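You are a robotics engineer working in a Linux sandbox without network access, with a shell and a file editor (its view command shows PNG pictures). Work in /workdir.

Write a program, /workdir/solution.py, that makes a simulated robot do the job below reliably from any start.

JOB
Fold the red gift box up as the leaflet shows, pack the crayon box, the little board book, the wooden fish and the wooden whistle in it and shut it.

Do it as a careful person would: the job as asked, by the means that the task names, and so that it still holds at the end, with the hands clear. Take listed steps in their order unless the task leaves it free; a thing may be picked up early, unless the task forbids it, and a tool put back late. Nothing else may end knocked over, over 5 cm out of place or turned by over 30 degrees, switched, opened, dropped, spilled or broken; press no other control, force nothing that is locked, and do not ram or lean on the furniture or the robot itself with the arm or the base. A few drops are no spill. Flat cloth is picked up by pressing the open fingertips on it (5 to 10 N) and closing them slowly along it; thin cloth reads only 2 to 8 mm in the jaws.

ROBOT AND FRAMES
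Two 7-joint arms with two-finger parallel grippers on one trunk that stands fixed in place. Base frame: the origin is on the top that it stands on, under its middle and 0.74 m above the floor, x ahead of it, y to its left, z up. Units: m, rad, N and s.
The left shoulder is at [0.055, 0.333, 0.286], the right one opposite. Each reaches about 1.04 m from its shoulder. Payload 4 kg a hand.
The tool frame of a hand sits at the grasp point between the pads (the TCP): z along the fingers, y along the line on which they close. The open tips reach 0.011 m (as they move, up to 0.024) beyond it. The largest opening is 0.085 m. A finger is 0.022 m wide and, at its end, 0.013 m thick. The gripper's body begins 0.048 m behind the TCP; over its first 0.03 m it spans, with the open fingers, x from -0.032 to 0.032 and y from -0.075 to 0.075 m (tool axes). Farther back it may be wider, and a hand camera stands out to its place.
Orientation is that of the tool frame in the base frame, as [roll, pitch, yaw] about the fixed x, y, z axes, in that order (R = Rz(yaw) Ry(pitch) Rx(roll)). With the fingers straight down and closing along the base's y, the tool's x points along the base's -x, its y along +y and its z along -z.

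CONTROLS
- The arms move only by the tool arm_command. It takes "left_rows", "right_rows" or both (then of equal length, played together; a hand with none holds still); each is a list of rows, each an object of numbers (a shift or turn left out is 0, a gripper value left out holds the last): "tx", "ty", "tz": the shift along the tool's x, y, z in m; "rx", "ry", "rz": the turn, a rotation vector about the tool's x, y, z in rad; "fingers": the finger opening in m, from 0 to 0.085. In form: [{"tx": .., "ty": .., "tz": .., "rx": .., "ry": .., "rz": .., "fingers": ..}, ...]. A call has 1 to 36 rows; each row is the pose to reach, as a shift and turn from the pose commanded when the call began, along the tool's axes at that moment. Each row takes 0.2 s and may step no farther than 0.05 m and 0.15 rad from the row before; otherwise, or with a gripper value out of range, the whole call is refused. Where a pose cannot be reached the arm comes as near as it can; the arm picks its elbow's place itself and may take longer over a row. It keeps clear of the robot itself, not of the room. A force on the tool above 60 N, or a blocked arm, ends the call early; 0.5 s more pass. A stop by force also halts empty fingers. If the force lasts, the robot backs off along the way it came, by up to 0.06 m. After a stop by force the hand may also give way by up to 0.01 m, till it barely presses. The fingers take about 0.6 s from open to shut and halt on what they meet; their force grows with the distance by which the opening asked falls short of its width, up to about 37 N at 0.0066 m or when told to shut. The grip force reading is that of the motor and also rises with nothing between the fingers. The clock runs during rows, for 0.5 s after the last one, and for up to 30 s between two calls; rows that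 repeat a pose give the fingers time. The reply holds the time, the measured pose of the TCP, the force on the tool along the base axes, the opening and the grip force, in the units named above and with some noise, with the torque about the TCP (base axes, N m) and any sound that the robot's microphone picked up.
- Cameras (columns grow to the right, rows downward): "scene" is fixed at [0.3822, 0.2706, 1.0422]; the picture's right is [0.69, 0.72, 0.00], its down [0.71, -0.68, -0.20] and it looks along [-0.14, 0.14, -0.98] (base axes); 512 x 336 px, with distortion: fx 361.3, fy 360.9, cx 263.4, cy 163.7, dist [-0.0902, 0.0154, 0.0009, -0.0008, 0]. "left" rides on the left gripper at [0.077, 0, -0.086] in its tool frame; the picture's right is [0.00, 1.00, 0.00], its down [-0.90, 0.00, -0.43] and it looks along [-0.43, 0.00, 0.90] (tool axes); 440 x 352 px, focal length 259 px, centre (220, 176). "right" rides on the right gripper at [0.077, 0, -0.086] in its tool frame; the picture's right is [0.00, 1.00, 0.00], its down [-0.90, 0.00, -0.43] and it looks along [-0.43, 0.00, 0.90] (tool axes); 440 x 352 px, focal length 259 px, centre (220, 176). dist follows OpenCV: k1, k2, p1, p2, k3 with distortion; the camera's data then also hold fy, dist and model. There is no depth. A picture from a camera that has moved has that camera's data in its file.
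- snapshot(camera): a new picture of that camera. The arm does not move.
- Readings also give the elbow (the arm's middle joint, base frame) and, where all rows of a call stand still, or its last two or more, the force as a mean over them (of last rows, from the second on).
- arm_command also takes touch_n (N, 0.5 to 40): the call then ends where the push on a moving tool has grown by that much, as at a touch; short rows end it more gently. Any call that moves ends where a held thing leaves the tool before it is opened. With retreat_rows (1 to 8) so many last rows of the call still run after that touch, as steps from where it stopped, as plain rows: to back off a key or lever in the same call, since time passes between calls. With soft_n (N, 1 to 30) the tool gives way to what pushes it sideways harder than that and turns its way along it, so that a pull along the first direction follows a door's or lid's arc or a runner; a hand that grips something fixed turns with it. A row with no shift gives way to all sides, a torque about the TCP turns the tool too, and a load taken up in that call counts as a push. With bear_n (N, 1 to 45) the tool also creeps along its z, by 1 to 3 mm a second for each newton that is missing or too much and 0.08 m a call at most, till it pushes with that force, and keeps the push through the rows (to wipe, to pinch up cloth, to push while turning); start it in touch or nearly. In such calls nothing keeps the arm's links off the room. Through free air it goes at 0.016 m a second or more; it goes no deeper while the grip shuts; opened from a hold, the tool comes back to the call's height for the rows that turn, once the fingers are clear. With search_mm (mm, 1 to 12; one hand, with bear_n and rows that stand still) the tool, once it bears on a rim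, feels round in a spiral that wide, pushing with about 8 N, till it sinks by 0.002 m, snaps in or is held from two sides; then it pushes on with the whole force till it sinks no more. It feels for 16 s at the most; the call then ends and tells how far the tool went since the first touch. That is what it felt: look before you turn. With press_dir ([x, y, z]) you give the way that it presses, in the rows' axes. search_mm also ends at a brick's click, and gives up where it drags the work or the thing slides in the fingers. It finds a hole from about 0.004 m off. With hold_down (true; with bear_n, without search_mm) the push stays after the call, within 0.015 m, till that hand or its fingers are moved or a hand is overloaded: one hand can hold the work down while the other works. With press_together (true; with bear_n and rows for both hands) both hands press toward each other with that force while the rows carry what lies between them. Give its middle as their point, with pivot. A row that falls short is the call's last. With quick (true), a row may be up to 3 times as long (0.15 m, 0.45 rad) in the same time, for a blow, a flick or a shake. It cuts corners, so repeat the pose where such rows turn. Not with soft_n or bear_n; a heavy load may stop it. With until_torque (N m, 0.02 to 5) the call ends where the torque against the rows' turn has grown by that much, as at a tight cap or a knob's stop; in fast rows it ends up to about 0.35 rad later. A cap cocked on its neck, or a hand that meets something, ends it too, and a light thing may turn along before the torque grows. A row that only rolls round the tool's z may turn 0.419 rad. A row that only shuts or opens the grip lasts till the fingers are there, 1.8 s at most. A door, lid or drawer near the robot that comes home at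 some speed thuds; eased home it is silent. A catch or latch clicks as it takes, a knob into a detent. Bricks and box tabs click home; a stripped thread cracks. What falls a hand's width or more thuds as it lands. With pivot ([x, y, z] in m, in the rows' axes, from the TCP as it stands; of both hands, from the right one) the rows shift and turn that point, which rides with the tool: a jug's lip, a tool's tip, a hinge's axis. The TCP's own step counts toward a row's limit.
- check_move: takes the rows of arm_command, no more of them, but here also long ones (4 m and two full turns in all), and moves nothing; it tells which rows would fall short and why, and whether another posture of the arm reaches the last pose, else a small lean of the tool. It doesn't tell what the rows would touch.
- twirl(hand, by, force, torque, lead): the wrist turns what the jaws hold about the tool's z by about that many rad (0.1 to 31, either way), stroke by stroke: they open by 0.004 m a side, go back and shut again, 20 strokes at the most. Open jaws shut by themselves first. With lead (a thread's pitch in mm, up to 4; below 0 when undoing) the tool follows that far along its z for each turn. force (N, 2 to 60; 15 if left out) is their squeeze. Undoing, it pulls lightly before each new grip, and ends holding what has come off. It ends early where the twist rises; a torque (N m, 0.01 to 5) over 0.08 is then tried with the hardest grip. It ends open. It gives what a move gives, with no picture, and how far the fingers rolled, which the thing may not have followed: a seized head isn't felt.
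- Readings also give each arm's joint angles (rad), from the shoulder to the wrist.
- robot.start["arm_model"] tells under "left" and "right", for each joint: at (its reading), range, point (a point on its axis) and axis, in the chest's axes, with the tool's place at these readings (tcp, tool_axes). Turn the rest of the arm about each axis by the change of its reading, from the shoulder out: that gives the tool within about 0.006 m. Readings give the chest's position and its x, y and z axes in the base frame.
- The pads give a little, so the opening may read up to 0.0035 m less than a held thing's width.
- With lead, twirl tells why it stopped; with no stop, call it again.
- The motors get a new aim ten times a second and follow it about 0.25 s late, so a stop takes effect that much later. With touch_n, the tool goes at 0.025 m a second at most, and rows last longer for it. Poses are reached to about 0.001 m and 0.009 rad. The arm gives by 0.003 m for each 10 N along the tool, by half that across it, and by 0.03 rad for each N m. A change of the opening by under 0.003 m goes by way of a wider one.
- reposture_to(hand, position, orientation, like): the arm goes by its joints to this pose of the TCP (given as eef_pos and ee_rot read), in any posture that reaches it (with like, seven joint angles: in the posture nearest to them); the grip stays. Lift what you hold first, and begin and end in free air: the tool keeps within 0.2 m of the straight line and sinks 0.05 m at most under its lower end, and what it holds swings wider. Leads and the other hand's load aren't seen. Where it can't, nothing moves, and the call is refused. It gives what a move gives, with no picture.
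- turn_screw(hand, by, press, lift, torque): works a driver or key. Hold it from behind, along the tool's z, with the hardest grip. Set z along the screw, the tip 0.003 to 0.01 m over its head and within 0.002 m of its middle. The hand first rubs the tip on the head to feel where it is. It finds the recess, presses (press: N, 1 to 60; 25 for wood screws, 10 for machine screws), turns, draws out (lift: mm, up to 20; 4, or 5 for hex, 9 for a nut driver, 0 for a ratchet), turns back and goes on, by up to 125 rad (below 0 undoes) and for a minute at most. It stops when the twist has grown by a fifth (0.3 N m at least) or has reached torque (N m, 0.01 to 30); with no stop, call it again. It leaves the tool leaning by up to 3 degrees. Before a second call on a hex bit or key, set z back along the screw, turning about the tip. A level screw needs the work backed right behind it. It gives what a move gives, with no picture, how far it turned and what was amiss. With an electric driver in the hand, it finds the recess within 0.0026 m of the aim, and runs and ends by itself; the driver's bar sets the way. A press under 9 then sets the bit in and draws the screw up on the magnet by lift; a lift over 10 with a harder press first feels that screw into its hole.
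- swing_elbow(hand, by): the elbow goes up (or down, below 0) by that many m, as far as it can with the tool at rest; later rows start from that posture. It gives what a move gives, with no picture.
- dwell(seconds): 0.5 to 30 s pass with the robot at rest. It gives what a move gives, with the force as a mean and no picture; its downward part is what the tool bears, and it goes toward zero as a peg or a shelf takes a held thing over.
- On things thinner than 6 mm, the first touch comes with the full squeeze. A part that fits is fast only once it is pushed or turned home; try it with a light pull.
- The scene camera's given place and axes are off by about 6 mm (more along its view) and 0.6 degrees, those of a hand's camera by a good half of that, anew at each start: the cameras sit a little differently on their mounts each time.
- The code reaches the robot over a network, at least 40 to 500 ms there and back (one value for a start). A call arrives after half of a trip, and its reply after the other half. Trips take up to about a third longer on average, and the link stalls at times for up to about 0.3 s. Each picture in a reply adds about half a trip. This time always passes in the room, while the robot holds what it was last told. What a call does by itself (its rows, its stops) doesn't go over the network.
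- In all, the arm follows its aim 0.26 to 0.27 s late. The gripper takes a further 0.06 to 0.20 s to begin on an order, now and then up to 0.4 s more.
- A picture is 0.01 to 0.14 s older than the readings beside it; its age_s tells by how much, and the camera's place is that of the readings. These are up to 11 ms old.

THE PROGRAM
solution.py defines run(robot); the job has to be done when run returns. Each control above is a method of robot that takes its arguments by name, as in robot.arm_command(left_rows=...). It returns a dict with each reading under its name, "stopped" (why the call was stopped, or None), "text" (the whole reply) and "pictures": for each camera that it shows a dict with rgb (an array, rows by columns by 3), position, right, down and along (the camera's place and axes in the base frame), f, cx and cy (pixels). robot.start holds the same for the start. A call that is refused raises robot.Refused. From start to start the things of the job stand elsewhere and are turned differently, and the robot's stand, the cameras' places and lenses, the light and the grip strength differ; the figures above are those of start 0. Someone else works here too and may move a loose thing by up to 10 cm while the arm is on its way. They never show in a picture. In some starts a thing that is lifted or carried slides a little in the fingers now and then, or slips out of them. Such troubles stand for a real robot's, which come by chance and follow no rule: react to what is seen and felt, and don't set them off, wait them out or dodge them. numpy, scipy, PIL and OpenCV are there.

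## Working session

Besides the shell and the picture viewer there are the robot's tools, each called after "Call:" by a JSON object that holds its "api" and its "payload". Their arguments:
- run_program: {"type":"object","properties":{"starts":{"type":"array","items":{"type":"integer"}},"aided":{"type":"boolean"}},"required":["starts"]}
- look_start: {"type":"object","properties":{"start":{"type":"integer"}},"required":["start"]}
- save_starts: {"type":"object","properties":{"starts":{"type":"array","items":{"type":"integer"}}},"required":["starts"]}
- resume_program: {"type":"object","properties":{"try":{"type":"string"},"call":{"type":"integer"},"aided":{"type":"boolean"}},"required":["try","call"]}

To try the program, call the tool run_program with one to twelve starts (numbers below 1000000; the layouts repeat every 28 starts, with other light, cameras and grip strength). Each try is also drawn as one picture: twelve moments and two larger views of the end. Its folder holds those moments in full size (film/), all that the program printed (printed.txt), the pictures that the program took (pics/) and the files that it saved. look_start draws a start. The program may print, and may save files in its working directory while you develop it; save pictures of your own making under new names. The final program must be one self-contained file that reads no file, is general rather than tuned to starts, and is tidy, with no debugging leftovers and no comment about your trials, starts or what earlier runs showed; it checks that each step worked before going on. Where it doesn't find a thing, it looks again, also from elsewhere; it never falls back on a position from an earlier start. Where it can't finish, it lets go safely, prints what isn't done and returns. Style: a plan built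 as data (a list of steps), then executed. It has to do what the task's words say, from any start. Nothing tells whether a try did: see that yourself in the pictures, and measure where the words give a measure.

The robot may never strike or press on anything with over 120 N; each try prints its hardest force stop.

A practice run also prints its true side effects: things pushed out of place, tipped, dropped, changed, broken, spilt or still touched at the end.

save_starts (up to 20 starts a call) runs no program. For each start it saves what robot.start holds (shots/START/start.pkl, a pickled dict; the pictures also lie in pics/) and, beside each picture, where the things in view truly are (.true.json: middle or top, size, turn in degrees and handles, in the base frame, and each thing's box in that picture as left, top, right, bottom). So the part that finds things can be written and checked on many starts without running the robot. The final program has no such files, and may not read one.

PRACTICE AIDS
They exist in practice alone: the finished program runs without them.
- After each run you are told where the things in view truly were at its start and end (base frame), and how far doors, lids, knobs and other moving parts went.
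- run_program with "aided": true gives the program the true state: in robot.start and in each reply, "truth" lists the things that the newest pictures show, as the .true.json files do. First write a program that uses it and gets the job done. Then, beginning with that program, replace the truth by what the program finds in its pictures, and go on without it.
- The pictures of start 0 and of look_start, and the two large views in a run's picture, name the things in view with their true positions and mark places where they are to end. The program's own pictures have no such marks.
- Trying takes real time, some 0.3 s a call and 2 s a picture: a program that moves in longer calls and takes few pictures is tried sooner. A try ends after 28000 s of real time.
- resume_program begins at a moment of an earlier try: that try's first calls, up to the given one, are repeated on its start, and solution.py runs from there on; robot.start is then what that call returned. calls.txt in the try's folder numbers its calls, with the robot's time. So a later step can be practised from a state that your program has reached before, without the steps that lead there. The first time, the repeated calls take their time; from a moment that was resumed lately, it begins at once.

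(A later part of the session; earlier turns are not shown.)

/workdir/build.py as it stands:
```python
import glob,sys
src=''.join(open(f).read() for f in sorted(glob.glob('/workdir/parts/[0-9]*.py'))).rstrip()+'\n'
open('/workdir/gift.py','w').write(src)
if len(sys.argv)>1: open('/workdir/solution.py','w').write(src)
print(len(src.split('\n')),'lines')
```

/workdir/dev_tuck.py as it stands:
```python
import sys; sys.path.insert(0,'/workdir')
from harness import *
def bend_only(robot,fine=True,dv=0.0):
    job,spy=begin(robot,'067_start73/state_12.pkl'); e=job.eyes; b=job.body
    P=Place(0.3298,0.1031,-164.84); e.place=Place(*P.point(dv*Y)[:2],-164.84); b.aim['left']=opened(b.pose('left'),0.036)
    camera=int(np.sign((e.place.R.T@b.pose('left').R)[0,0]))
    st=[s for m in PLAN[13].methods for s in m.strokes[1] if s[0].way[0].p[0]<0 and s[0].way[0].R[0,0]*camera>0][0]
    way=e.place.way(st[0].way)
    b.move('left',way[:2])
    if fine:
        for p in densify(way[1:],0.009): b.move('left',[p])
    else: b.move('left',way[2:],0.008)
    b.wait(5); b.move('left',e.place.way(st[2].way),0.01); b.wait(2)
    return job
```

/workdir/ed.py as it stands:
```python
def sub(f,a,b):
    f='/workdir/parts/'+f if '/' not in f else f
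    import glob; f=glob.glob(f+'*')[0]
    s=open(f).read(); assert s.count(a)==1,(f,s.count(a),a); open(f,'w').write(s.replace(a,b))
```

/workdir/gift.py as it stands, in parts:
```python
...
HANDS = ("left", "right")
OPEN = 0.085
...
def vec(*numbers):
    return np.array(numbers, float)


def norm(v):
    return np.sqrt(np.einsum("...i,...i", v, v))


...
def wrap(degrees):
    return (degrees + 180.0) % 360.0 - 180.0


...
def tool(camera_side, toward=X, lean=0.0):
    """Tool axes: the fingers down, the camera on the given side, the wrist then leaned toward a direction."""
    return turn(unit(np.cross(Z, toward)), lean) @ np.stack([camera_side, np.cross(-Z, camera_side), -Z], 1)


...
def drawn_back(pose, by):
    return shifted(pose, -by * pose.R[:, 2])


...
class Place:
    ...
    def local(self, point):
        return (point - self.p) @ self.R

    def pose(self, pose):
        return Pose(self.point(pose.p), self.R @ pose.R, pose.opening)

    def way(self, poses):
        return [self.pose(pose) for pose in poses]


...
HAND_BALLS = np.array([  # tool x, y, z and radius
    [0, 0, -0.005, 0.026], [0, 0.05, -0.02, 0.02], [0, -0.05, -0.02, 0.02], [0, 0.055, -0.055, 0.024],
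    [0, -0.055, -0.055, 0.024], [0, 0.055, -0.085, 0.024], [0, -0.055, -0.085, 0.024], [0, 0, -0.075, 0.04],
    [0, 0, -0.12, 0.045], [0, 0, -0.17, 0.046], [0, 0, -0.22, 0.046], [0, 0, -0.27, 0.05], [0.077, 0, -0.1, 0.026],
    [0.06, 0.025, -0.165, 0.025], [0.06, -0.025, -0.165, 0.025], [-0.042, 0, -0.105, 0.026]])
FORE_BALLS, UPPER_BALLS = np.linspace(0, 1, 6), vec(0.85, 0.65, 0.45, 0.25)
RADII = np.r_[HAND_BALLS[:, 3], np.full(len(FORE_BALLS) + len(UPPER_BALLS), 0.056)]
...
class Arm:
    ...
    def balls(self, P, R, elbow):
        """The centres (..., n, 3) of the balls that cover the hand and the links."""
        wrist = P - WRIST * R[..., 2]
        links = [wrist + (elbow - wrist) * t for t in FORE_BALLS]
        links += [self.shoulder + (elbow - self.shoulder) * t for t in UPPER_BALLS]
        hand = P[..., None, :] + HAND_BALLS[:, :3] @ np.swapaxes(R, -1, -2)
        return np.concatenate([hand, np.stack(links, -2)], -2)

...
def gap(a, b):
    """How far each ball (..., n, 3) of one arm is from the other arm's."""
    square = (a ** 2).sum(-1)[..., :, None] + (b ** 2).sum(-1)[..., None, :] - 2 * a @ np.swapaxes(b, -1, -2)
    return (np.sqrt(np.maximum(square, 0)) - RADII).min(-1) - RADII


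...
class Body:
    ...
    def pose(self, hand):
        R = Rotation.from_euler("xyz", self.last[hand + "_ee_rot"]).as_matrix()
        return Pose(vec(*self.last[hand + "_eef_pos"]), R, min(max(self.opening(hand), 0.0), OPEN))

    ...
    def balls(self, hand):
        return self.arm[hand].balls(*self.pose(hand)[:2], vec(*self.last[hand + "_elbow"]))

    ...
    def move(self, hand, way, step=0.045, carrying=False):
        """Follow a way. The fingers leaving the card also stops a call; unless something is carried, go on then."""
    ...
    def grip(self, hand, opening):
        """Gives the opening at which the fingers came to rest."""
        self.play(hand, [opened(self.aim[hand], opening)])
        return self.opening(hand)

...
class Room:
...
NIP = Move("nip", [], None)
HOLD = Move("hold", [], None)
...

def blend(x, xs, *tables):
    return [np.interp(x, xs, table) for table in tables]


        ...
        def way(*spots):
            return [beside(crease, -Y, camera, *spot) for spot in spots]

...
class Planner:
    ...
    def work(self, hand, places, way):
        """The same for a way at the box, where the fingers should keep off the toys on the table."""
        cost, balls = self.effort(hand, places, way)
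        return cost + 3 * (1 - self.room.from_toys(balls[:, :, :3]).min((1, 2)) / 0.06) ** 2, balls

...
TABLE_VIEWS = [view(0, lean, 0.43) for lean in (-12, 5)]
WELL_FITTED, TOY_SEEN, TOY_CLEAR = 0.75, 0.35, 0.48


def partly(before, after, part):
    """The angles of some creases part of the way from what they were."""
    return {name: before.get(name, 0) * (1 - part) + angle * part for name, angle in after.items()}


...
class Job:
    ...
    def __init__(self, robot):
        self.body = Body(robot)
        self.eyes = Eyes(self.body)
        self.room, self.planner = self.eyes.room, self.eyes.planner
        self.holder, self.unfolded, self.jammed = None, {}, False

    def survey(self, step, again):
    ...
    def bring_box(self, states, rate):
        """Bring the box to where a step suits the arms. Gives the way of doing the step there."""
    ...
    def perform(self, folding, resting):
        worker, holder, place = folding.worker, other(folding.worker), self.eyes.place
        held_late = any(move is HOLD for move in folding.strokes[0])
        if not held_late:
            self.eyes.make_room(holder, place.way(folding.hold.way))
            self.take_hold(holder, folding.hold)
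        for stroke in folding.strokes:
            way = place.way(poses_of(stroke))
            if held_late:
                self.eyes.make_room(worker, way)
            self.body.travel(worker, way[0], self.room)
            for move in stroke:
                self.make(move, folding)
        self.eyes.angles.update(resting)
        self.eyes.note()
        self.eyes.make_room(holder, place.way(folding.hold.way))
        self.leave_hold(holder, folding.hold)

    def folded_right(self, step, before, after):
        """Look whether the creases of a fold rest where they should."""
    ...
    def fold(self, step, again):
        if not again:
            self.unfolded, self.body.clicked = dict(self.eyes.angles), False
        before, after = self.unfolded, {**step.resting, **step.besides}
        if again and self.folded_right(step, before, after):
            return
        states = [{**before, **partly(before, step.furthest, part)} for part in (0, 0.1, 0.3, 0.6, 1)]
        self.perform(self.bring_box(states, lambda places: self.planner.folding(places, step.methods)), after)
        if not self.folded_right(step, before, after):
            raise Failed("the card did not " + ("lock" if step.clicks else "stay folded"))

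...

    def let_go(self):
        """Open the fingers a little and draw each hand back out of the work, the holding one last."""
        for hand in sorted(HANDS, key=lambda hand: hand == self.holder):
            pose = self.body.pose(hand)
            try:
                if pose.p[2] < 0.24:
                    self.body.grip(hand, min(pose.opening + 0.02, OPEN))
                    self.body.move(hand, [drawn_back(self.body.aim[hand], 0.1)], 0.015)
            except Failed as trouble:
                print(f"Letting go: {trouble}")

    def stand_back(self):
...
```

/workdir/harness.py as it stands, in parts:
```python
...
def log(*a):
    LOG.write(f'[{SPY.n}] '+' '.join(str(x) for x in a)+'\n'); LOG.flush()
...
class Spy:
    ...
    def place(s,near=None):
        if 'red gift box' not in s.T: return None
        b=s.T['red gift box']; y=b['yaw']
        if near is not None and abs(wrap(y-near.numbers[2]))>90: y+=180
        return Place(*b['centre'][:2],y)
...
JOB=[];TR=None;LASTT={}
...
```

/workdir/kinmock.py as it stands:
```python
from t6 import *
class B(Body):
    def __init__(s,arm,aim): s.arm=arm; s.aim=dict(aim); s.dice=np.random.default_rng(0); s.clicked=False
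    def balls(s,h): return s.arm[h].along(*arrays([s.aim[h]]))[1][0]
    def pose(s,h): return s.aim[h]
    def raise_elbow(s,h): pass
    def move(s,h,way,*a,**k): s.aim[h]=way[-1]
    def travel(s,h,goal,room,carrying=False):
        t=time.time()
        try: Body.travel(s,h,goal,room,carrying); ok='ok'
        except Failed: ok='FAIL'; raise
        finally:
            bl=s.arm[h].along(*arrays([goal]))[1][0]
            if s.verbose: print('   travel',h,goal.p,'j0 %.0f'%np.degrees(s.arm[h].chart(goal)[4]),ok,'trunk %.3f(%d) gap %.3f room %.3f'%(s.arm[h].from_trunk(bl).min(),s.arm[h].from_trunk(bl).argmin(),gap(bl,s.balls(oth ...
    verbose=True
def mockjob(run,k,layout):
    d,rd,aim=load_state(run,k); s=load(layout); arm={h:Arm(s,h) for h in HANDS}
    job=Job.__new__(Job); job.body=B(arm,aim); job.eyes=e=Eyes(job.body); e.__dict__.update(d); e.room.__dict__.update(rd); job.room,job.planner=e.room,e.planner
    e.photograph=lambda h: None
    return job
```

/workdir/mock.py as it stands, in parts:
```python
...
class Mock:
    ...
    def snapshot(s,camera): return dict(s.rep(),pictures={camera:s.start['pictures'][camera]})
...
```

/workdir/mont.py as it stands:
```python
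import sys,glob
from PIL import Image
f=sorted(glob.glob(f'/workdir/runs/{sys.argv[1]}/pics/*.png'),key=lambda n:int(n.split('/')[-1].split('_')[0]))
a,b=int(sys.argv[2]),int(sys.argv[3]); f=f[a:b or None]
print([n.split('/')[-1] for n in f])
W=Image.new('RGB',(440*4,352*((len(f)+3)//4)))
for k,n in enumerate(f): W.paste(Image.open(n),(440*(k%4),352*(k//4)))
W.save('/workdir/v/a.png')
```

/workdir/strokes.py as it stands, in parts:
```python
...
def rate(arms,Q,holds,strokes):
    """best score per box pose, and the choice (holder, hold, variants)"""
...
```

```bash
cd /workdir; cat $(ls -d runs/*|tail -1)/trace.txt
```

```text
[535] l -31 85 206 o0.1 F(-1 0 0) Fo(0 1 8) liw=98 lwt=81 low=90 lfe=90 lbe=90 llw=94 fw=89 bw=84 tf=36 rfe=90 row=90 rwt=80 rbe=90 rlw=98 riw=100  2.1 2.3 0.2
[536] l -31 79 205 o0.1 F(0 0 0) Fo(-1 1 8)   2.1 2.3 0.2
[537] l -29 74 205 o0.1 F(0 -1 1) Fo(-1 1 8)   2.1 2.3 0.2
[538] l -30 68 207 o0.1 F(0 0 0) Fo(-1 2 8)   2.1 2.3 0.2
[539] l -30 59 205 o0.1 F(0 1 1) Fo(0 1 10) l=4  2.1 2.3 0.2
[540] l -30 51 202 o0.1 F(1 1 1) Fo(-1 1 8) bw=86  2.1 2.3 0.2
[541] l -30 42 202 o0.1 F(0 1 0) Fo(-1 2 8) bw=88  2.1 2.3 0.2
[542] l -30 35 199 o0.1 F(0 0 0) Fo(-1 2 9) l=6 tf=39  2.1 2.3 0.2
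[543] l -31 28 195 o0.1 F(0 1 1) Fo(-1 1 7) l=8 tf=43  2.1 2.3 0.2
[544] l -30 22 190 o0.1 F(1 0 3) Fo(-1 2 8) bw=90 tf=47  2.3 3.3 0.2
[545] l -30 21 186 o0.1 F(1 1 9) Fo(-1 1 8) tf=52  2.3 3.3 0.2
[546] l -30 26 181 o0.1 F(2 2 13) Fo(-2 0 8) l=6 tf=66  2.3 3.3 0.2
[547] l -31 27 178 o0.1 F(2 -1 14) Fo(-1 0 8) tf=75  2.3 3.3 0.2
[548] l -31 30 178 o0.1 F(1 -2 16) Fo(-1 1 8) l=4 tf=79  2.3 3.3 0.2
[549] l -31 32 177 o0.1 F(0 -2 22) Fo(-1 1 8) tf=87  2.1 2.3 0.2
[550] l -31 36 177 o0.1 F(-1 -1 27) Fo(-1 2 8) tf=96  2.1 2.3 0.2
[551] l -30 36 176 o0.1 F(0 -2 26) Fo(-2 1 7) tf=106  2.1 2.3 0.2
[552] l -30 30 240 o0.1 F(0 0 1) Fo(-1 1 8) l=2 tf=60  2.1 2.3 0.2
[553] l -30 30 240 o0.1 F(1 0 0) Fo(-1 1 7)   2.1 2.3 0.2
```

```bash
cd /workdir; python - <<'E'
from ed import sub
sub('7','''Z, -Y, 0.032, lid + tuck,
                      tool(camera * X, Y, max(lid + tuck - 90, 0)))''','''Z, -Y, 0.035, lid + tuck, tool(camera * X))''')
sub('7','(1, 42), (5, 52), (6, 62), (5, 75), (3, 90), (0, 105), (-2, 122)','(1, 42), (5, 52), (6, 62), (5, 75), (4, 90), (2, 105), (1, 122)')
E
python build.py; cat > solution.py <<'E'
import sys; sys.path.insert(0,'/workdir')
from dev_tuck import *
import harness
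t0=harness.trace
def trace(s,r,k):
    t0(s,r,k); P=JOB[0].eyes.place; F=vec(*r['left_contact_force'])@P.R; T=vec(*r['left_torque'])@P.R; p=P.local(vec(*r['left_eef_pos']))
    if F[2]>4:
        dz=-0.024; harness.TR.write('      T %s line at tip height: u %.0f v %.0f; holder T %s\n'%(T,1000*(p[0]+(dz*F[0]-T[1])/F[2]),1000*(p[1]+(T[0]+dz*F[1])/F[2]),vec(*r['right_torque'])@P.R))
        if F[2]>8 and s.npic<3: s.r.snapshot(camera='left'); s.r.snapshot(camera='right'); s.npic+=1
harness.trace=trace
def run(robot):
    job=bend_only(robot,fine=True,dv=0.0); P=job.eyes.place; h=job.body.pose('right'); log(P.local(h.p),P.R.T@h.R)
E
```

```text
1918 lines
```

Call:
{"api": "resume_program", "payload": {"try": "067_start73", "call": 567, "aided": true}}

```text
start 73: the program ran to its end; ended at 1748 s after 25 calls; force stops 0; side effects: gift box front is still touched; picture: runs/078_start73/film.png
truly, at the start (base frame, m): red gift box middle [0.25, 0.256, 0.002], turned 121.0 degrees; crayon box middle [0.337, 0.764, 0.009], turned -121.0 degrees; red gift box inside top [0.246, 0.254, 0.003], turned 121.0 degrees; little board book middle [0.231, 0.801, 0.009], turned 173.0 degrees; wooden fish middle [0.186, 0.618, 0.009], turned 161.0 degrees; wooden whistle middle [0.281, 0.525, 0.009], turned 70.0 degrees; red gift box left inner wall middle [0.349, 0.09, 0.002], turned to 0.0 degrees (shut 90.0, open 0.0); red gift box left wall top middle [0.332, 0.118, 0.002], turned to 0.0 degrees (shut 90.0, open 0.0); red gift box left outer wall middle [0.315, 0.146, 0.002], turned to -0.0 degrees (shut 90.0, open 0.0); red gift box left front ear middle [0.387, 0.196, 0.002], turned to -0.0 degrees (shut 90.0, open 0.0); red gift box left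 back ear middle [0.237, 0.107, 0.002], turned to 0.0 degrees (shut 90.0, open 0.0); red gift box left lid wing middle [0.154, 0.072, 0.002], turned to 0.0 degrees (shut 90.0, open 0.0); red gift box front wall middle [0.325, 0.301, 0.002], turned to 0.0 degrees (shut 90.0, open 0.0); red gift box back wall middle [0.173, 0.21, 0.002], turned to -0.0 degrees (shut 90.0, open 0.0); red gift box lid middle [0.099, 0.166, 0.002], turned to -0.0 degrees (shut 90.0, open 0.0); red gift box tuck flap middle [0.027, 0.123, 0.002], turned to -0.0 degrees (shut 90.0, open 0.0)
truly, at the end (base frame, m): red gift box middle [0.332, 0.103, 0.002], turned -165.0 degrees; crayon box middle [0.381, 0.114, 0.012], turned -74.0 degrees; red gift box inside top [0.333, 0.1, 0.003], turned -165.0 degrees; little board book middle [0.336, 0.077, 0.012], turned -165.0 degrees; wooden fish middle [0.286, 0.069, 0.012], turned -77.0 degrees; wooden whistle middle [0.295, 0.121, 0.012], turned 16.0 degrees; red gift box front wall middle [0.316, 0.161, 0.031], turned to 89.2 degrees (shut 90.0, open 0.0); red gift box right wall top middle [0.24, 0.078, 0.061], turned to 79.7 degrees (shut 90.0, open 0.0); red gift box right inner wall middle [0.244, 0.079, 0.033], turned to 99.5 degrees (shut 90.0, open 0.0); red gift box right outer wall middle [0.237, 0.078, 0.031], turned to 89.6 degrees (shut 90.0, open 0.0); red gift box tuck flap middle [0.34, 0.074, 0.184], turned to 67.7 degrees (shut 90.0, open 0.0); red gift box right lid wing middle [0.26, 0.047, 0.118], turned to 98.4 degrees (shut 90.0, open 0.0); red gift box back wall middle [0.347, 0.047, 0.031], turned to 90.3 degrees (shut 90.0, open 0.0); red gift box lid middle [0.347, 0.048, 0.118], turned to 1.5 degrees (shut 90.0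, open 0.0); red gift box left front ear middle [0.415, 0.16, 0.03], turned to 89.5 degrees (shut 90.0, open 0.0); red gift box left inner wall middle [0.42, 0.127, 0.033], turned to 98.3 degrees (shut 90.0, open 0.0)
truly, parts that move: red gift box left inner wall turns from 90 (shut) to 0 (open) degrees: 0 at the start, 0 to 98.3 on the way, 98.3 at the end; red gift box left wall top turns from 90 (shut) to 0 (open) degrees: 0 at the start, 0 to 80.9 on the way, 80.9 at the end; red gift box left outer wall turns from 90 (shut) to 0 (open) degrees: -0 at the start, -0 to -0 on the way, -0 at the end; red gift box left front ear turns from 90 (shut) to 0 (open) degrees: -0 at the start, -0 to 89.5 on the way, 89.5 at the end; red gift box left back ear turns from 90 (shut) to 0 (open) degrees: 0 at the start, 0 to 0 on the way, 0 at the end; red gift box left lid wing turns from 90 (shut) to 0 (open) degrees: 0 at the start, 0 to 93.9 on the way, 93.9 at the end; red gift box front wall turns from 90 (shut) to 0 (open) degrees: 0 at the start, 0 to 89.3 on the way, 89.2 at the end; red gift box back wall turns from 90 (shut) to 0 (open) degrees: -0 at the start, -0 to 91 on the way, 90.3 at the end
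```

```bash
cd /workdir; R=$(ls -d runs/*|tail -1); cat $R/trace.txt $R/log.txt; python mont.py ${R#runs/} -6 0
```

```text
[535] l -31 84 208 o0.1 F(-1 0 0) Fo(0 1 8) liw=98 lwt=81 low=90 lfe=90 lbe=90 llw=94 fw=89 bw=84 tf=36 rfe=90 row=90 rwt=80 rbe=90 rlw=98 riw=100  2.1 -0.7 0.2
[536] l -30 79 208 o0.1 F(0 0 0) Fo(-2 0 7)   2.1 -0.7 0.2
[537] l -29 73 208 o0.1 F(0 -1 1) Fo(-1 2 8)   2.1 -0.7 0.2
[538] l -30 67 210 o0.1 F(0 1 0) Fo(0 2 9)   2.1 -0.7 0.2
[539] l -30 57 207 o0.1 F(0 2 1) Fo(-1 1 9) l=4  2.1 -0.7 0.2
[540] l -30 50 205 o0.1 F(0 1 0) Fo(0 1 6) bw=86  2.1 -0.7 0.2
[541] l -30 41 204 o0.1 F(0 1 0) Fo(-1 2 7) bw=88 l=6  2.1 -0.7 0.2
[542] l -29 32 201 o0.1 F(0 0 0) Fo(-2 2 7) tf=40  2.1 -0.7 0.2
[543] l -31 26 197 o0.1 F(0 1 1) Fo(-1 1 8) bw=90 l=8 tf=43  2.1 -0.7 0.2
[544] l -30 22 195 o0.1 F(1 0 2) Fo(-1 2 7) tf=45  2.1 -0.7 0.2
[545] l -30 19 191 o0.1 F(0 0 3) Fo(0 1 7) tf=50  2.1 -0.7 0.2
[546] l -30 20 186 o0.1 F(2 2 11) Fo(-2 1 7) tf=60  2.1 -0.7 0.2
      T [-0.0483  0.0131  0.07  ] line at tip height: u -35 v 11; holder T [ 0.3483 -0.0529  0.18  ]
[547] l -30 21 182 o0.1 F(1 3 10) Fo(-1 -1 9) l=6 tf=70  2.4 0.3 0.2
      T [-0.0149 -0.0167  0.01  ] line at tip height: u -31 v 13; holder T [ 0.5127 -0.3254  0.15  ]
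[548] l -30 21 177 o0.1 F(2 1 9) Fo(-1 -1 7) tf=81  2.4 0.3 0.2
      T [ 0.0036 -0.0631  0.    ] line at tip height: u -29 v 19; holder T [0.428  0.5471 0.01  ]
[549] l -30 23 169 o0.1 F(2 -2 8) Fo(-1 0 6) tf=102  2.1 -0.7 0.2
      T [ 0.029  -0.0078  0.    ] line at tip height: u -34 v 32; holder T [ 0.1357  0.1186 -0.04  ]
[550] l -30 29 166 o0.1 F(2 -3 16) Fo(-1 1 8) l=3 tf=116  2.1 -0.7 0.2
      T [ 0.0694 -0.0499  0.01  ] line at tip height: u -30 v 38; holder T [0.1498 0.0941 0.09  ]
[551] l -30 29 166 o0.1 F(2 -3 17) Fo(-1 2 8)   2.1 -0.7 0.2
      T [ 0.1176 -0.063  -0.02  ] line at tip height: u -29 v 40; holder T [0.106  0.0853 0.03  ]
[552] l -30 23 236 o0.1 F(0 -1 0) Fo(-1 1 7) tf=68  2.1 -0.7 0.2
[553] l -30 23 236 o0.1 F(0 -1 0) Fo(-1 2 7)   2.1 -0.7 0.2
[551]   wait 5 liw=98 lwt=81 low=90 lfe=90 lbe=90 llw=94 fw=89 bw=90 l=3 tf=116 rfe=90 row=90 rwt=80 rbe=90 rlw=98 riw=100 
[553] [ 0.0579 -0.0593  0.0554] [[ 0.9809 -0.0007 -0.1947]
 [ 0.001  -1.      0.0084]
 [-0.1947 -0.0084 -0.9808]]
['638_left.png', '639_right.png', '641_left.png', '642_right.png', '644_left.png', '645_right.png']
```

View /workdir/v/a.png

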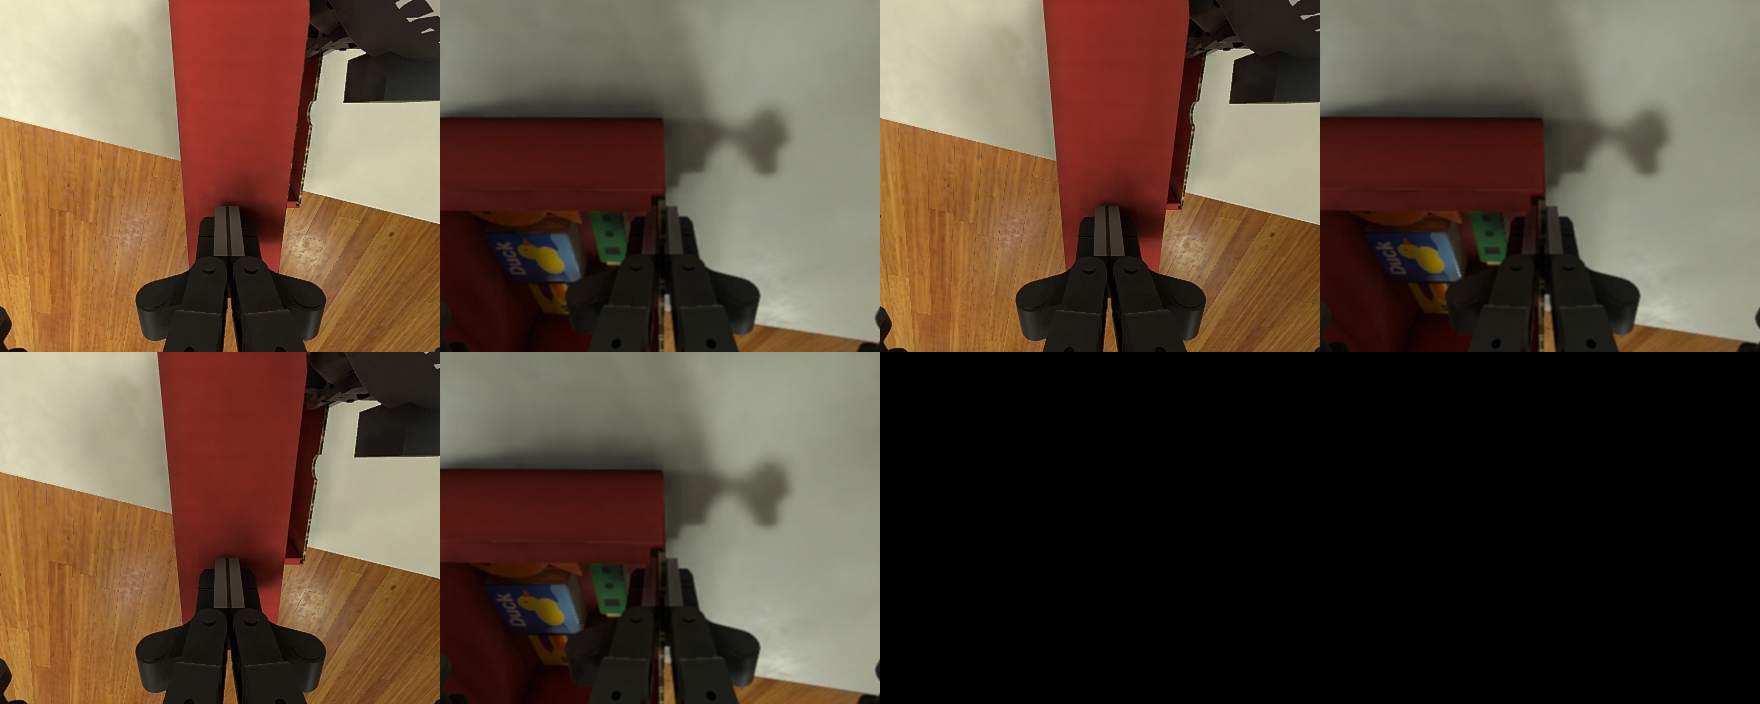

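```bash
cd /workdir; python - <<'E'
from ed import sub
sub('7','(1, 42), (5, 52), (6, 62), (5, 75), (4, 90), (2, 105), (1, 122)','(1, 42), (4, 52), (4, 62), (3, 75), (2, 90), (1, 105), (0, 121)')
E
python build.py
cat t11.py t5.py offline.py
```

```text
1918 lines
from kinmock import *
job=mockjob('067_start73',13,17); e=job.eyes; P=job.planner
step=PLAN[14]
for pl in ((0.2788,0.0514,-84.7),(0.249,0.065,-95),(0.253,0.075,-95)):
    e.place=Place(*pl); e.note()
    c,ch=P.folding(e.place.numbers[None],step.methods); ch=ch[0]; w=ch.worker; h=other(w)
    print(pl,c,w)
    hb=job.body.arm[h].along(*arrays(e.place.way(ch.hold.way[-1:])))[1]
    print(' holder J',job.body.arm[h].posture(*arrays(e.place.way(ch.hold.way[-1:])))[0])
    way=e.place.way(poses_of(ch.strokes[0])); sl,b=job.body.arm[w].along(*arrays(way)); J=job.body.arm[w].posture(*arrays(way))[0]
    for k in range(len(way)):
        g=gap(b[k],hb[0]); t=job.body.arm[w].from_trunk(b[k]); print('  ',k,np.round(way[k].p,3),'slack %.2f gap %.3f(%d) trunk %.3f(%d)'%(sl[k],g.min(),g.argmin(),t.min(),t.argmin()),np.round(J[k],2))
from offline import *
import sys,resource
for i in map(int,sys.argv[1].split(',')):
    s,arm,room,place,toys=world(i); pl=Planner(arm,room); A={}; out=[]
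    for k,st in enumerate(PLAN):
        if st.methods is None:
            if k==10: toys={}
            continue
        if k in map(int,sys.argv[2].split(',')):
            room.put(place.point(card_points(A)),[toy_points(n,p) for n,p in toys.items()]); t=time.time()
            try:
                c,legs=pl.destination(place,A,states(A,st),lambda P: pl.folding(P,st.methods))
                if legs is None: raise Failed()
                if legs: place=legs[-1][2][-1]
                out.append(f'{k}: {c:.2f} {len(legs)}L {np.round(place.numbers,2)} in {room.inside(place.p):.2f} {time.time()-t:.0f}s')
            except Failed as e: out.append(f'{k}: NONE')
        A={**A,**st.resting,**st.besides}
    print(i,' | '.join(out),'mem',resource.getrusage(0).ru_maxrss//1000,flush=True)
from gift import *
from util import *
import time
np.set_printoptions(precision=3,suppress=True,linewidth=200)
NAMES={'crayon box':'crayon box','board book':'little board book','wooden fish':'wooden fish','wooden whistle':'wooden whistle'}
def true_place(T):
    b=T['red gift box']; P=Place(*b['centre'][:2],b['yaw'])
    for n,w in T.items():
        sg=1 if 'front' in n else -1 if ('back' in n or 'lid' in n or 'tuck' in n or 'wing' in n) else 0
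        if sg and n.startswith('red gift box '): return Place(*b['centre'][:2],b['yaw']+180) if sg*P.local(vec(*w['centre']))[1]>0 else P
    return P
def world(i):
    s=load(i); T=truth(i); arm={h:Arm(s,h) for h in HANDS}
    posts=np.array([[0.01,0,0]]+[a.shoulder*(1,1,0) for a in arm.values()])
    d=dict(s['pictures']['scene']); K=np.array([[d['f'],0,d['cx']],[0,d['fy'],d['cy']],[0,0,1]]); d['rgb']=cv2.undistort(d['rgb'],K,np.array(d['dist']))
    P=[Picture(x,np.zeros(7),[],[]) for x in (d,s['pictures']['left'],s['pictures']['right'])]
    room=Room(posts); room.outline_table(P); room.apart+=1
    if 'gift box leaflet' in T:
        t=T['gift box leaflet']; l=Place(*t['centre'][:2],t['yaw']).local(room.points)
        room.apart=norm(np.maximum(np.abs(l[...,:2])-np.array(t['size'][:2])/2,0))
    toys={n:Place(*T[m]['centre'][:2],T[m]['yaw']) for n,m in NAMES.items() if m in T}
    place=true_place(T); room.put(place.point(card_points({})),[toy_points(n,p) for n,p in toys.items()])
    return s,arm,room,place,toys
def states(angles,step): return [{**angles,**{k:angles.get(k,0)+(v-angles.get(k,0))*t for k,v in step.furthest.items()}} for t in (0,.1,.3,.6,1)]
if __name__=='__main__':
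  for i in range(28):
    s,arm,room,place,toys=world(i); pl=Planner(arm,room); t=time.time()
    c,ch=pl.folding(place.numbers[None],PLAN[1].methods); ly=pl.lying(place.numbers[None],states({},PLAN[1]))
    m=[m for m in PLAN[1].methods if any(h is ch[0].hold for h in m.holds)][0]; k=[h is ch[0].hold for h in m.holds].index(True); v=[x is ch[0].strokes[0] for x in m.strokes[0]].index(True)
    print(i,place.numbers,'inside %.2f'%room.inside(place.p),'cost',c,ly,ch[0].worker,'u %.3f'%ch[0].strokes[0][0].way[0].p[0],'az',k//6*30,'cam',k//3%2,'lean',k%3*15,'stroke',v,'%.1fs'%(time.time()-t))
```

```bash
cd /workdir; cp gift.py /tmp/gift_before.py; (time python t5.py 17,25,6,26 14) 2>&1 | grep -v "^$\|user\|sys" & 
sleep 3; python - <<'E'
from ed import sub
sub('3','''OUTER = len(HAND_BALLS) + 3''','''STRAY = 0.035 * np.r_[np.zeros(len(HAND_BALLS)), FORE_BALLS, UPPER_BALLS]  # how far the balls may be from where they are planned
OUTER = len(HAND_BALLS) + 3''')
sub('3','def gap(a, b):','def gap(a, b, radii=RADII):')
sub('3','0)) - RADII).min(-1) - RADII','0)) - radii).min(-1) - radii')
sub('8','gap(balls[fit], holding[fit, -1:])','gap(balls[fit], holding[fit, -1:], RADII + STRAY)')
E
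python build.py; python t5.py 17,25,6,26 14; wait
```

```text
1919 lines
17 14: 0.39 1L [  0.28  -0.04 -99.  ] in 0.15 23s mem 199
25 14: 0.36 1L [   0.26   -0.1  -106.  ] in 0.12 15s mem 199
6 14: 0.47 2L [ 0.56 -0.42 58.  ] in 0.10 14s mem 199
17 14: 0.34 1L [  0.28   0.08 -89.  ] in 0.15 23s mem 199
25 14: 0.36 1L [   0.26   -0.1  -106.  ] in 0.12 15s mem 199
6 14: 0.47 2L [ 0.56 -0.42 58.  ] in 0.10 14s mem 199
26 14: 0.78 1L [   0.24   -0.14 -132.  ] in 0.26 23s mem 199
real	1m18.516s
26 14: 0.78 1L [   0.24   -0.14 -132.  ] in 0.26 24s mem 199
```

```bash
cd /workdir; python t5.py 17,6 1,2,3,4,5,6,11,12,13,14 > /tmp/a.txt & python t5.py 25,26 1,2,3,4,5,6,11,12,13,14 > /tmp/b.txt; wait; cat /tmp/a.txt /tmp/b.txt | sed 's/ in 0\.[0-9]*//g'
```

```text
17 1: 1.38 0L [  0.25   0.26 121.  ] 10s | 2: 0.25 1L [   0.25    0.16 -139.  ] 13s | 3: 0.31 1L [0.28 0.16 1.  ] 16s | 4: 0.32 1L [   0.28   -0.17 -179.  ] 20s | 5: 1.06 1L [ 0.28 -0.04 -9.  ] 36s | 6: 1.07 1L [   0.28    0.03 -169.  ] 38s | 11: 0.08 1L [ 0.28  0.21 41.  ] 19s | 12: 0.05 1L [  0.3   -0.19 141.  ] 18s | 13: 0.02 1L [ 0.3  -0.12 -9.  ] 25s | 14: 0.39 1L [  0.28  -0.04 -99.  ] 21s mem 201
6 1: 2.27 1L [ 0.08 -0.09 78.  ] 2s | 2: NONE | 3: 1.36 1L [ 0.23 -0.37 98.  ] 8s | 4: 1.45 2L [ 0.23 -0.44 88.  ] 6s | 5: 4.12 1L [ 0.26 -0.37 78.  ] 7s | 6: 2.29 1L [ 0.23 -0.44 88.  ] 9s | 11: 0.29 1L [  0.38  -0.42 -92.  ] 14s | 12: 0.05 1L [ 0.3  -0.42 88.  ] 11s | 13: 0.32 1L [  0.38  -0.34 -52.  ] 23s | 14: 0.47 1L [ 0.56 -0.42 58.  ] 13s mem 201
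25 1: 1.12 1L [ 0.28 -0.13 74.  ] 6s | 2: 0.41 1L [  0.21  -0.15 -46.  ] 9s | 3: 0.68 1L [ 0.28 -0.    4.  ] 10s | 4: 0.44 1L [  0.26  -0.13 174.  ] 10s | 5: 1.25 1L [  0.28  -0.08 -16.  ] 19s | 6: 1.24 1L [   0.26   -0.1  -176.  ] 19s | 11: 0.12 1L [ 0.26  0.17 24.  ] 13s | 12: 0.13 1L [  0.26  -0.15 154.  ] 15s | 13: 0.25 1L [   0.28    0.07 -166.  ] 29s | 14: 0.37 1L [  0.26   0.1  -76.  ] 13s mem 174
26 1: 1.59 1L [ 0.19  0.31 28.  ] 3s | 2: 1.12 2L [ 0.41  0.61 58.  ] 16s | 3: 0.71 1L [ 0.31  0.39 48.  ] 13s | 4: 2.36 2L [ 0.24  0.34 68.  ] 13s | 5: 2.02 2L [ 0.31  0.41 38.  ] 20s | 6: 2.60 2L [  0.34   0.46 -82.  ] 25s | 11: 0.38 1L [ 0.26  0.46 88.  ] 15s | 12: 0.44 1L [  0.34   0.46 -82.  ] 22s | 13: 0.66 1L [   0.34    0.44 -102.  ] 22s | 14: 0.69 1L [  0.46   0.54 138.  ] 15s mem 174
```

```bash
cd /workdir; python - <<'E'
from ed import sub
sub('9a','''        self.holder, self.unfolded, self.jammed = None, {}, False
''','''        self.holder, self.unfolded, self.shunned, self.jammed = None, {}, [], False
''')
sub('9a','''        if not again:
            self.unfolded, self.body.clicked = dict(self.eyes.angles), False
        before, after = self.unfolded, {**step.resting, **step.besides}
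        if again and self.folded_right(step, before, after):
            return
        states = [{**before, **partly(before, step.furthest, part)} for part in (0, 0.1, 0.3, 0.6, 1)]
        self.perform(self.bring_box(states, lambda places: self.planner.folding(places, step.methods)), after)
''','''        def rate(places):
            costs, choices = self.planner.folding(places, step.methods)
            return costs + sum(2.0 * (norm((places - place) * (1, 1, 0.003)) < 0.04) for place in self.shunned), choices

        if not again:
            self.unfolded, self.shunned, self.body.clicked = dict(self.eyes.angles), [], False
        before, after = self.unfolded, {**step.resting, **step.besides}
        if again and self.folded_right(step, before, after):
            return
        states = [{**before, **partly(before, step.furthest, part)} for part in (0, 0.1, 0.3, 0.6, 1)]
        folding = self.bring_box(states, rate)
        if all(self.eyes.angles.get(name, 0) > BROKEN for name in step.furthest):
            folding = folding._replace(strokes=[stroke for stroke in folding.strokes if not includes(stroke, NIP)])
        try:
            self.perform(folding, after)
        except Failed:
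            self.shunned.append(self.eyes.place.numbers)
            raise
''')
sub('9a','held_late = any(move is HOLD for move in folding.strokes[0])','held_late = includes(folding.strokes[0], HOLD)')
sub('9a','''WELL_FITTED, TOY_SEEN, TOY_CLEAR = 0.75, 0.35, 0.48
''','''WELL_FITTED, TOY_SEEN, TOY_CLEAR = 0.75, 0.35, 0.48
BROKEN = 20  # a crease that rests at more than this needs no twist
''')
sub('7','''def blend(''','''def includes(stroke, move):
    return any(own is move for own in stroke)


def blend(''')
sub('9a','''    def let_go(self):
        """Open the fingers a little and draw each hand back out of the work, the holding one last."""
        for hand in sorted(HANDS, key=lambda hand: hand == self.holder):
            pose = self.body.pose(hand)
            try:
                if pose.p[2] < 0.24:
                    self.body.grip(hand, min(pose.opening + 0.02, OPEN))
                    self.body.move(hand, [drawn_back(self.body.aim[hand], 0.1)], 0.015)
            except Failed as trouble:
                print(f"Letting go: {trouble}")
''','''    def withdraw(self, hand):
        """Open the fingers a little and draw them back out of the work. Gives whether that could be done."""
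        pose = self.body.pose(hand)
        try:
            if pose.p[2] < 0.24:
                self.body.grip(hand, min(pose.opening + 0.02, OPEN))
                self.body.move(hand, [drawn_back(self.body.aim[hand], 0.1)], 0.015)
        except Failed as trouble:
            print(f"Letting go: {trouble}")
            return False
        return True

    def let_go(self):
        """Withdraw both hands, the holding one last unless it is in the other's way."""
        for hand in [hand for hand in sorted(HANDS, key=lambda hand: hand == self.holder) if not self.withdraw(hand)]:
            self.withdraw(hand)
''')
E
sed -i 's/return costs + sum(2.0 \* (norm((places - place) \* (1, 1, 0.003)) < 0.04) for place in self.shunned), choices/return costs + sum(2.0 * alike(places, place) for place in self.shunned), choices/' parts/9a_job.py
python - <<'E'
from ed import sub
sub('8','''def all_round(''','''def alike(places, place):
    return (norm(places[:, :2] - place[:2]) < 0.04) & (np.abs(wrap(places[:, 2] - place[2])) < 15)


def all_round(''')
E
python build.py; cp gift.py /tmp/gift_new.py; cp /tmp/gift_before.py gift.py; python t5.py 6 1,2,3,4,5,6| sed 's/ in 0\.[0-9]*//g'; cp /tmp/gift_new.py gift.py; cat dev_all.py; cat sm
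```

```text
1945 lines
6 1: 2.27 1L [ 0.08 -0.09 78.  ] 2s | 2: NONE | 3: 1.36 1L [ 0.23 -0.37 98.  ] 7s | 4: 1.45 2L [ 0.23 -0.44 88.  ] 6s | 5: 4.12 1L [ 0.26 -0.37 78.  ] 6s | 6: 2.29 1L [ 0.23 -0.44 88.  ] 10s mem 145
import sys; sys.path.insert(0,'/workdir')
from harness import *
def run(robot):
    job,spy=begin(robot)
    steps(job,0)
#!/usr/bin/env python
"""sm [n]: summary of newest n runs"""
import sys,glob,re
n=int(sys.argv[1]) if len(sys.argv)>1 else 1
for r in sorted(glob.glob('/workdir/runs/*'))[-n:]:
    try: L=open(r+'/log.txt').read().split('\n')
    except: print(r,'no log'); continue
    ends=[re.match(r'\[(\d+)\] END (\d+) (\w+)',l) for l in L]; ends=[e for e in ends if e]
    last=[l for l in L if ' END ' in l][-1:] or ['']
    print('==',r.split('/')[-1],' '.join(f'{e[2]}@{e[1]}'+('' if e[3]=='True' else 'FAIL') for e in ends),'|',last[0].split('pics')[-1], 'cpu',sum(int(re.search(r'cpu (\d+)',l)[1]) for l in L if ' END ' in l))
    for l in L:
        if re.search('PRINT|STOP|SHORT|FAILED|Error|SOUND.*(thud|crack)',l) and 'left the tool' not in l: print('  ',re.sub(' +',' ',l)[:200])
```

```bash
cd /workdir; python build.py; cp dev_all.py solution.py; rm -rf parts_079; cp -r parts parts_079; df -h /workdir | tail -1; du -sh runs
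```

```text
1945 lines
/dev/vda        252G  2.8G   79G   4% /
1.3G	runs
```

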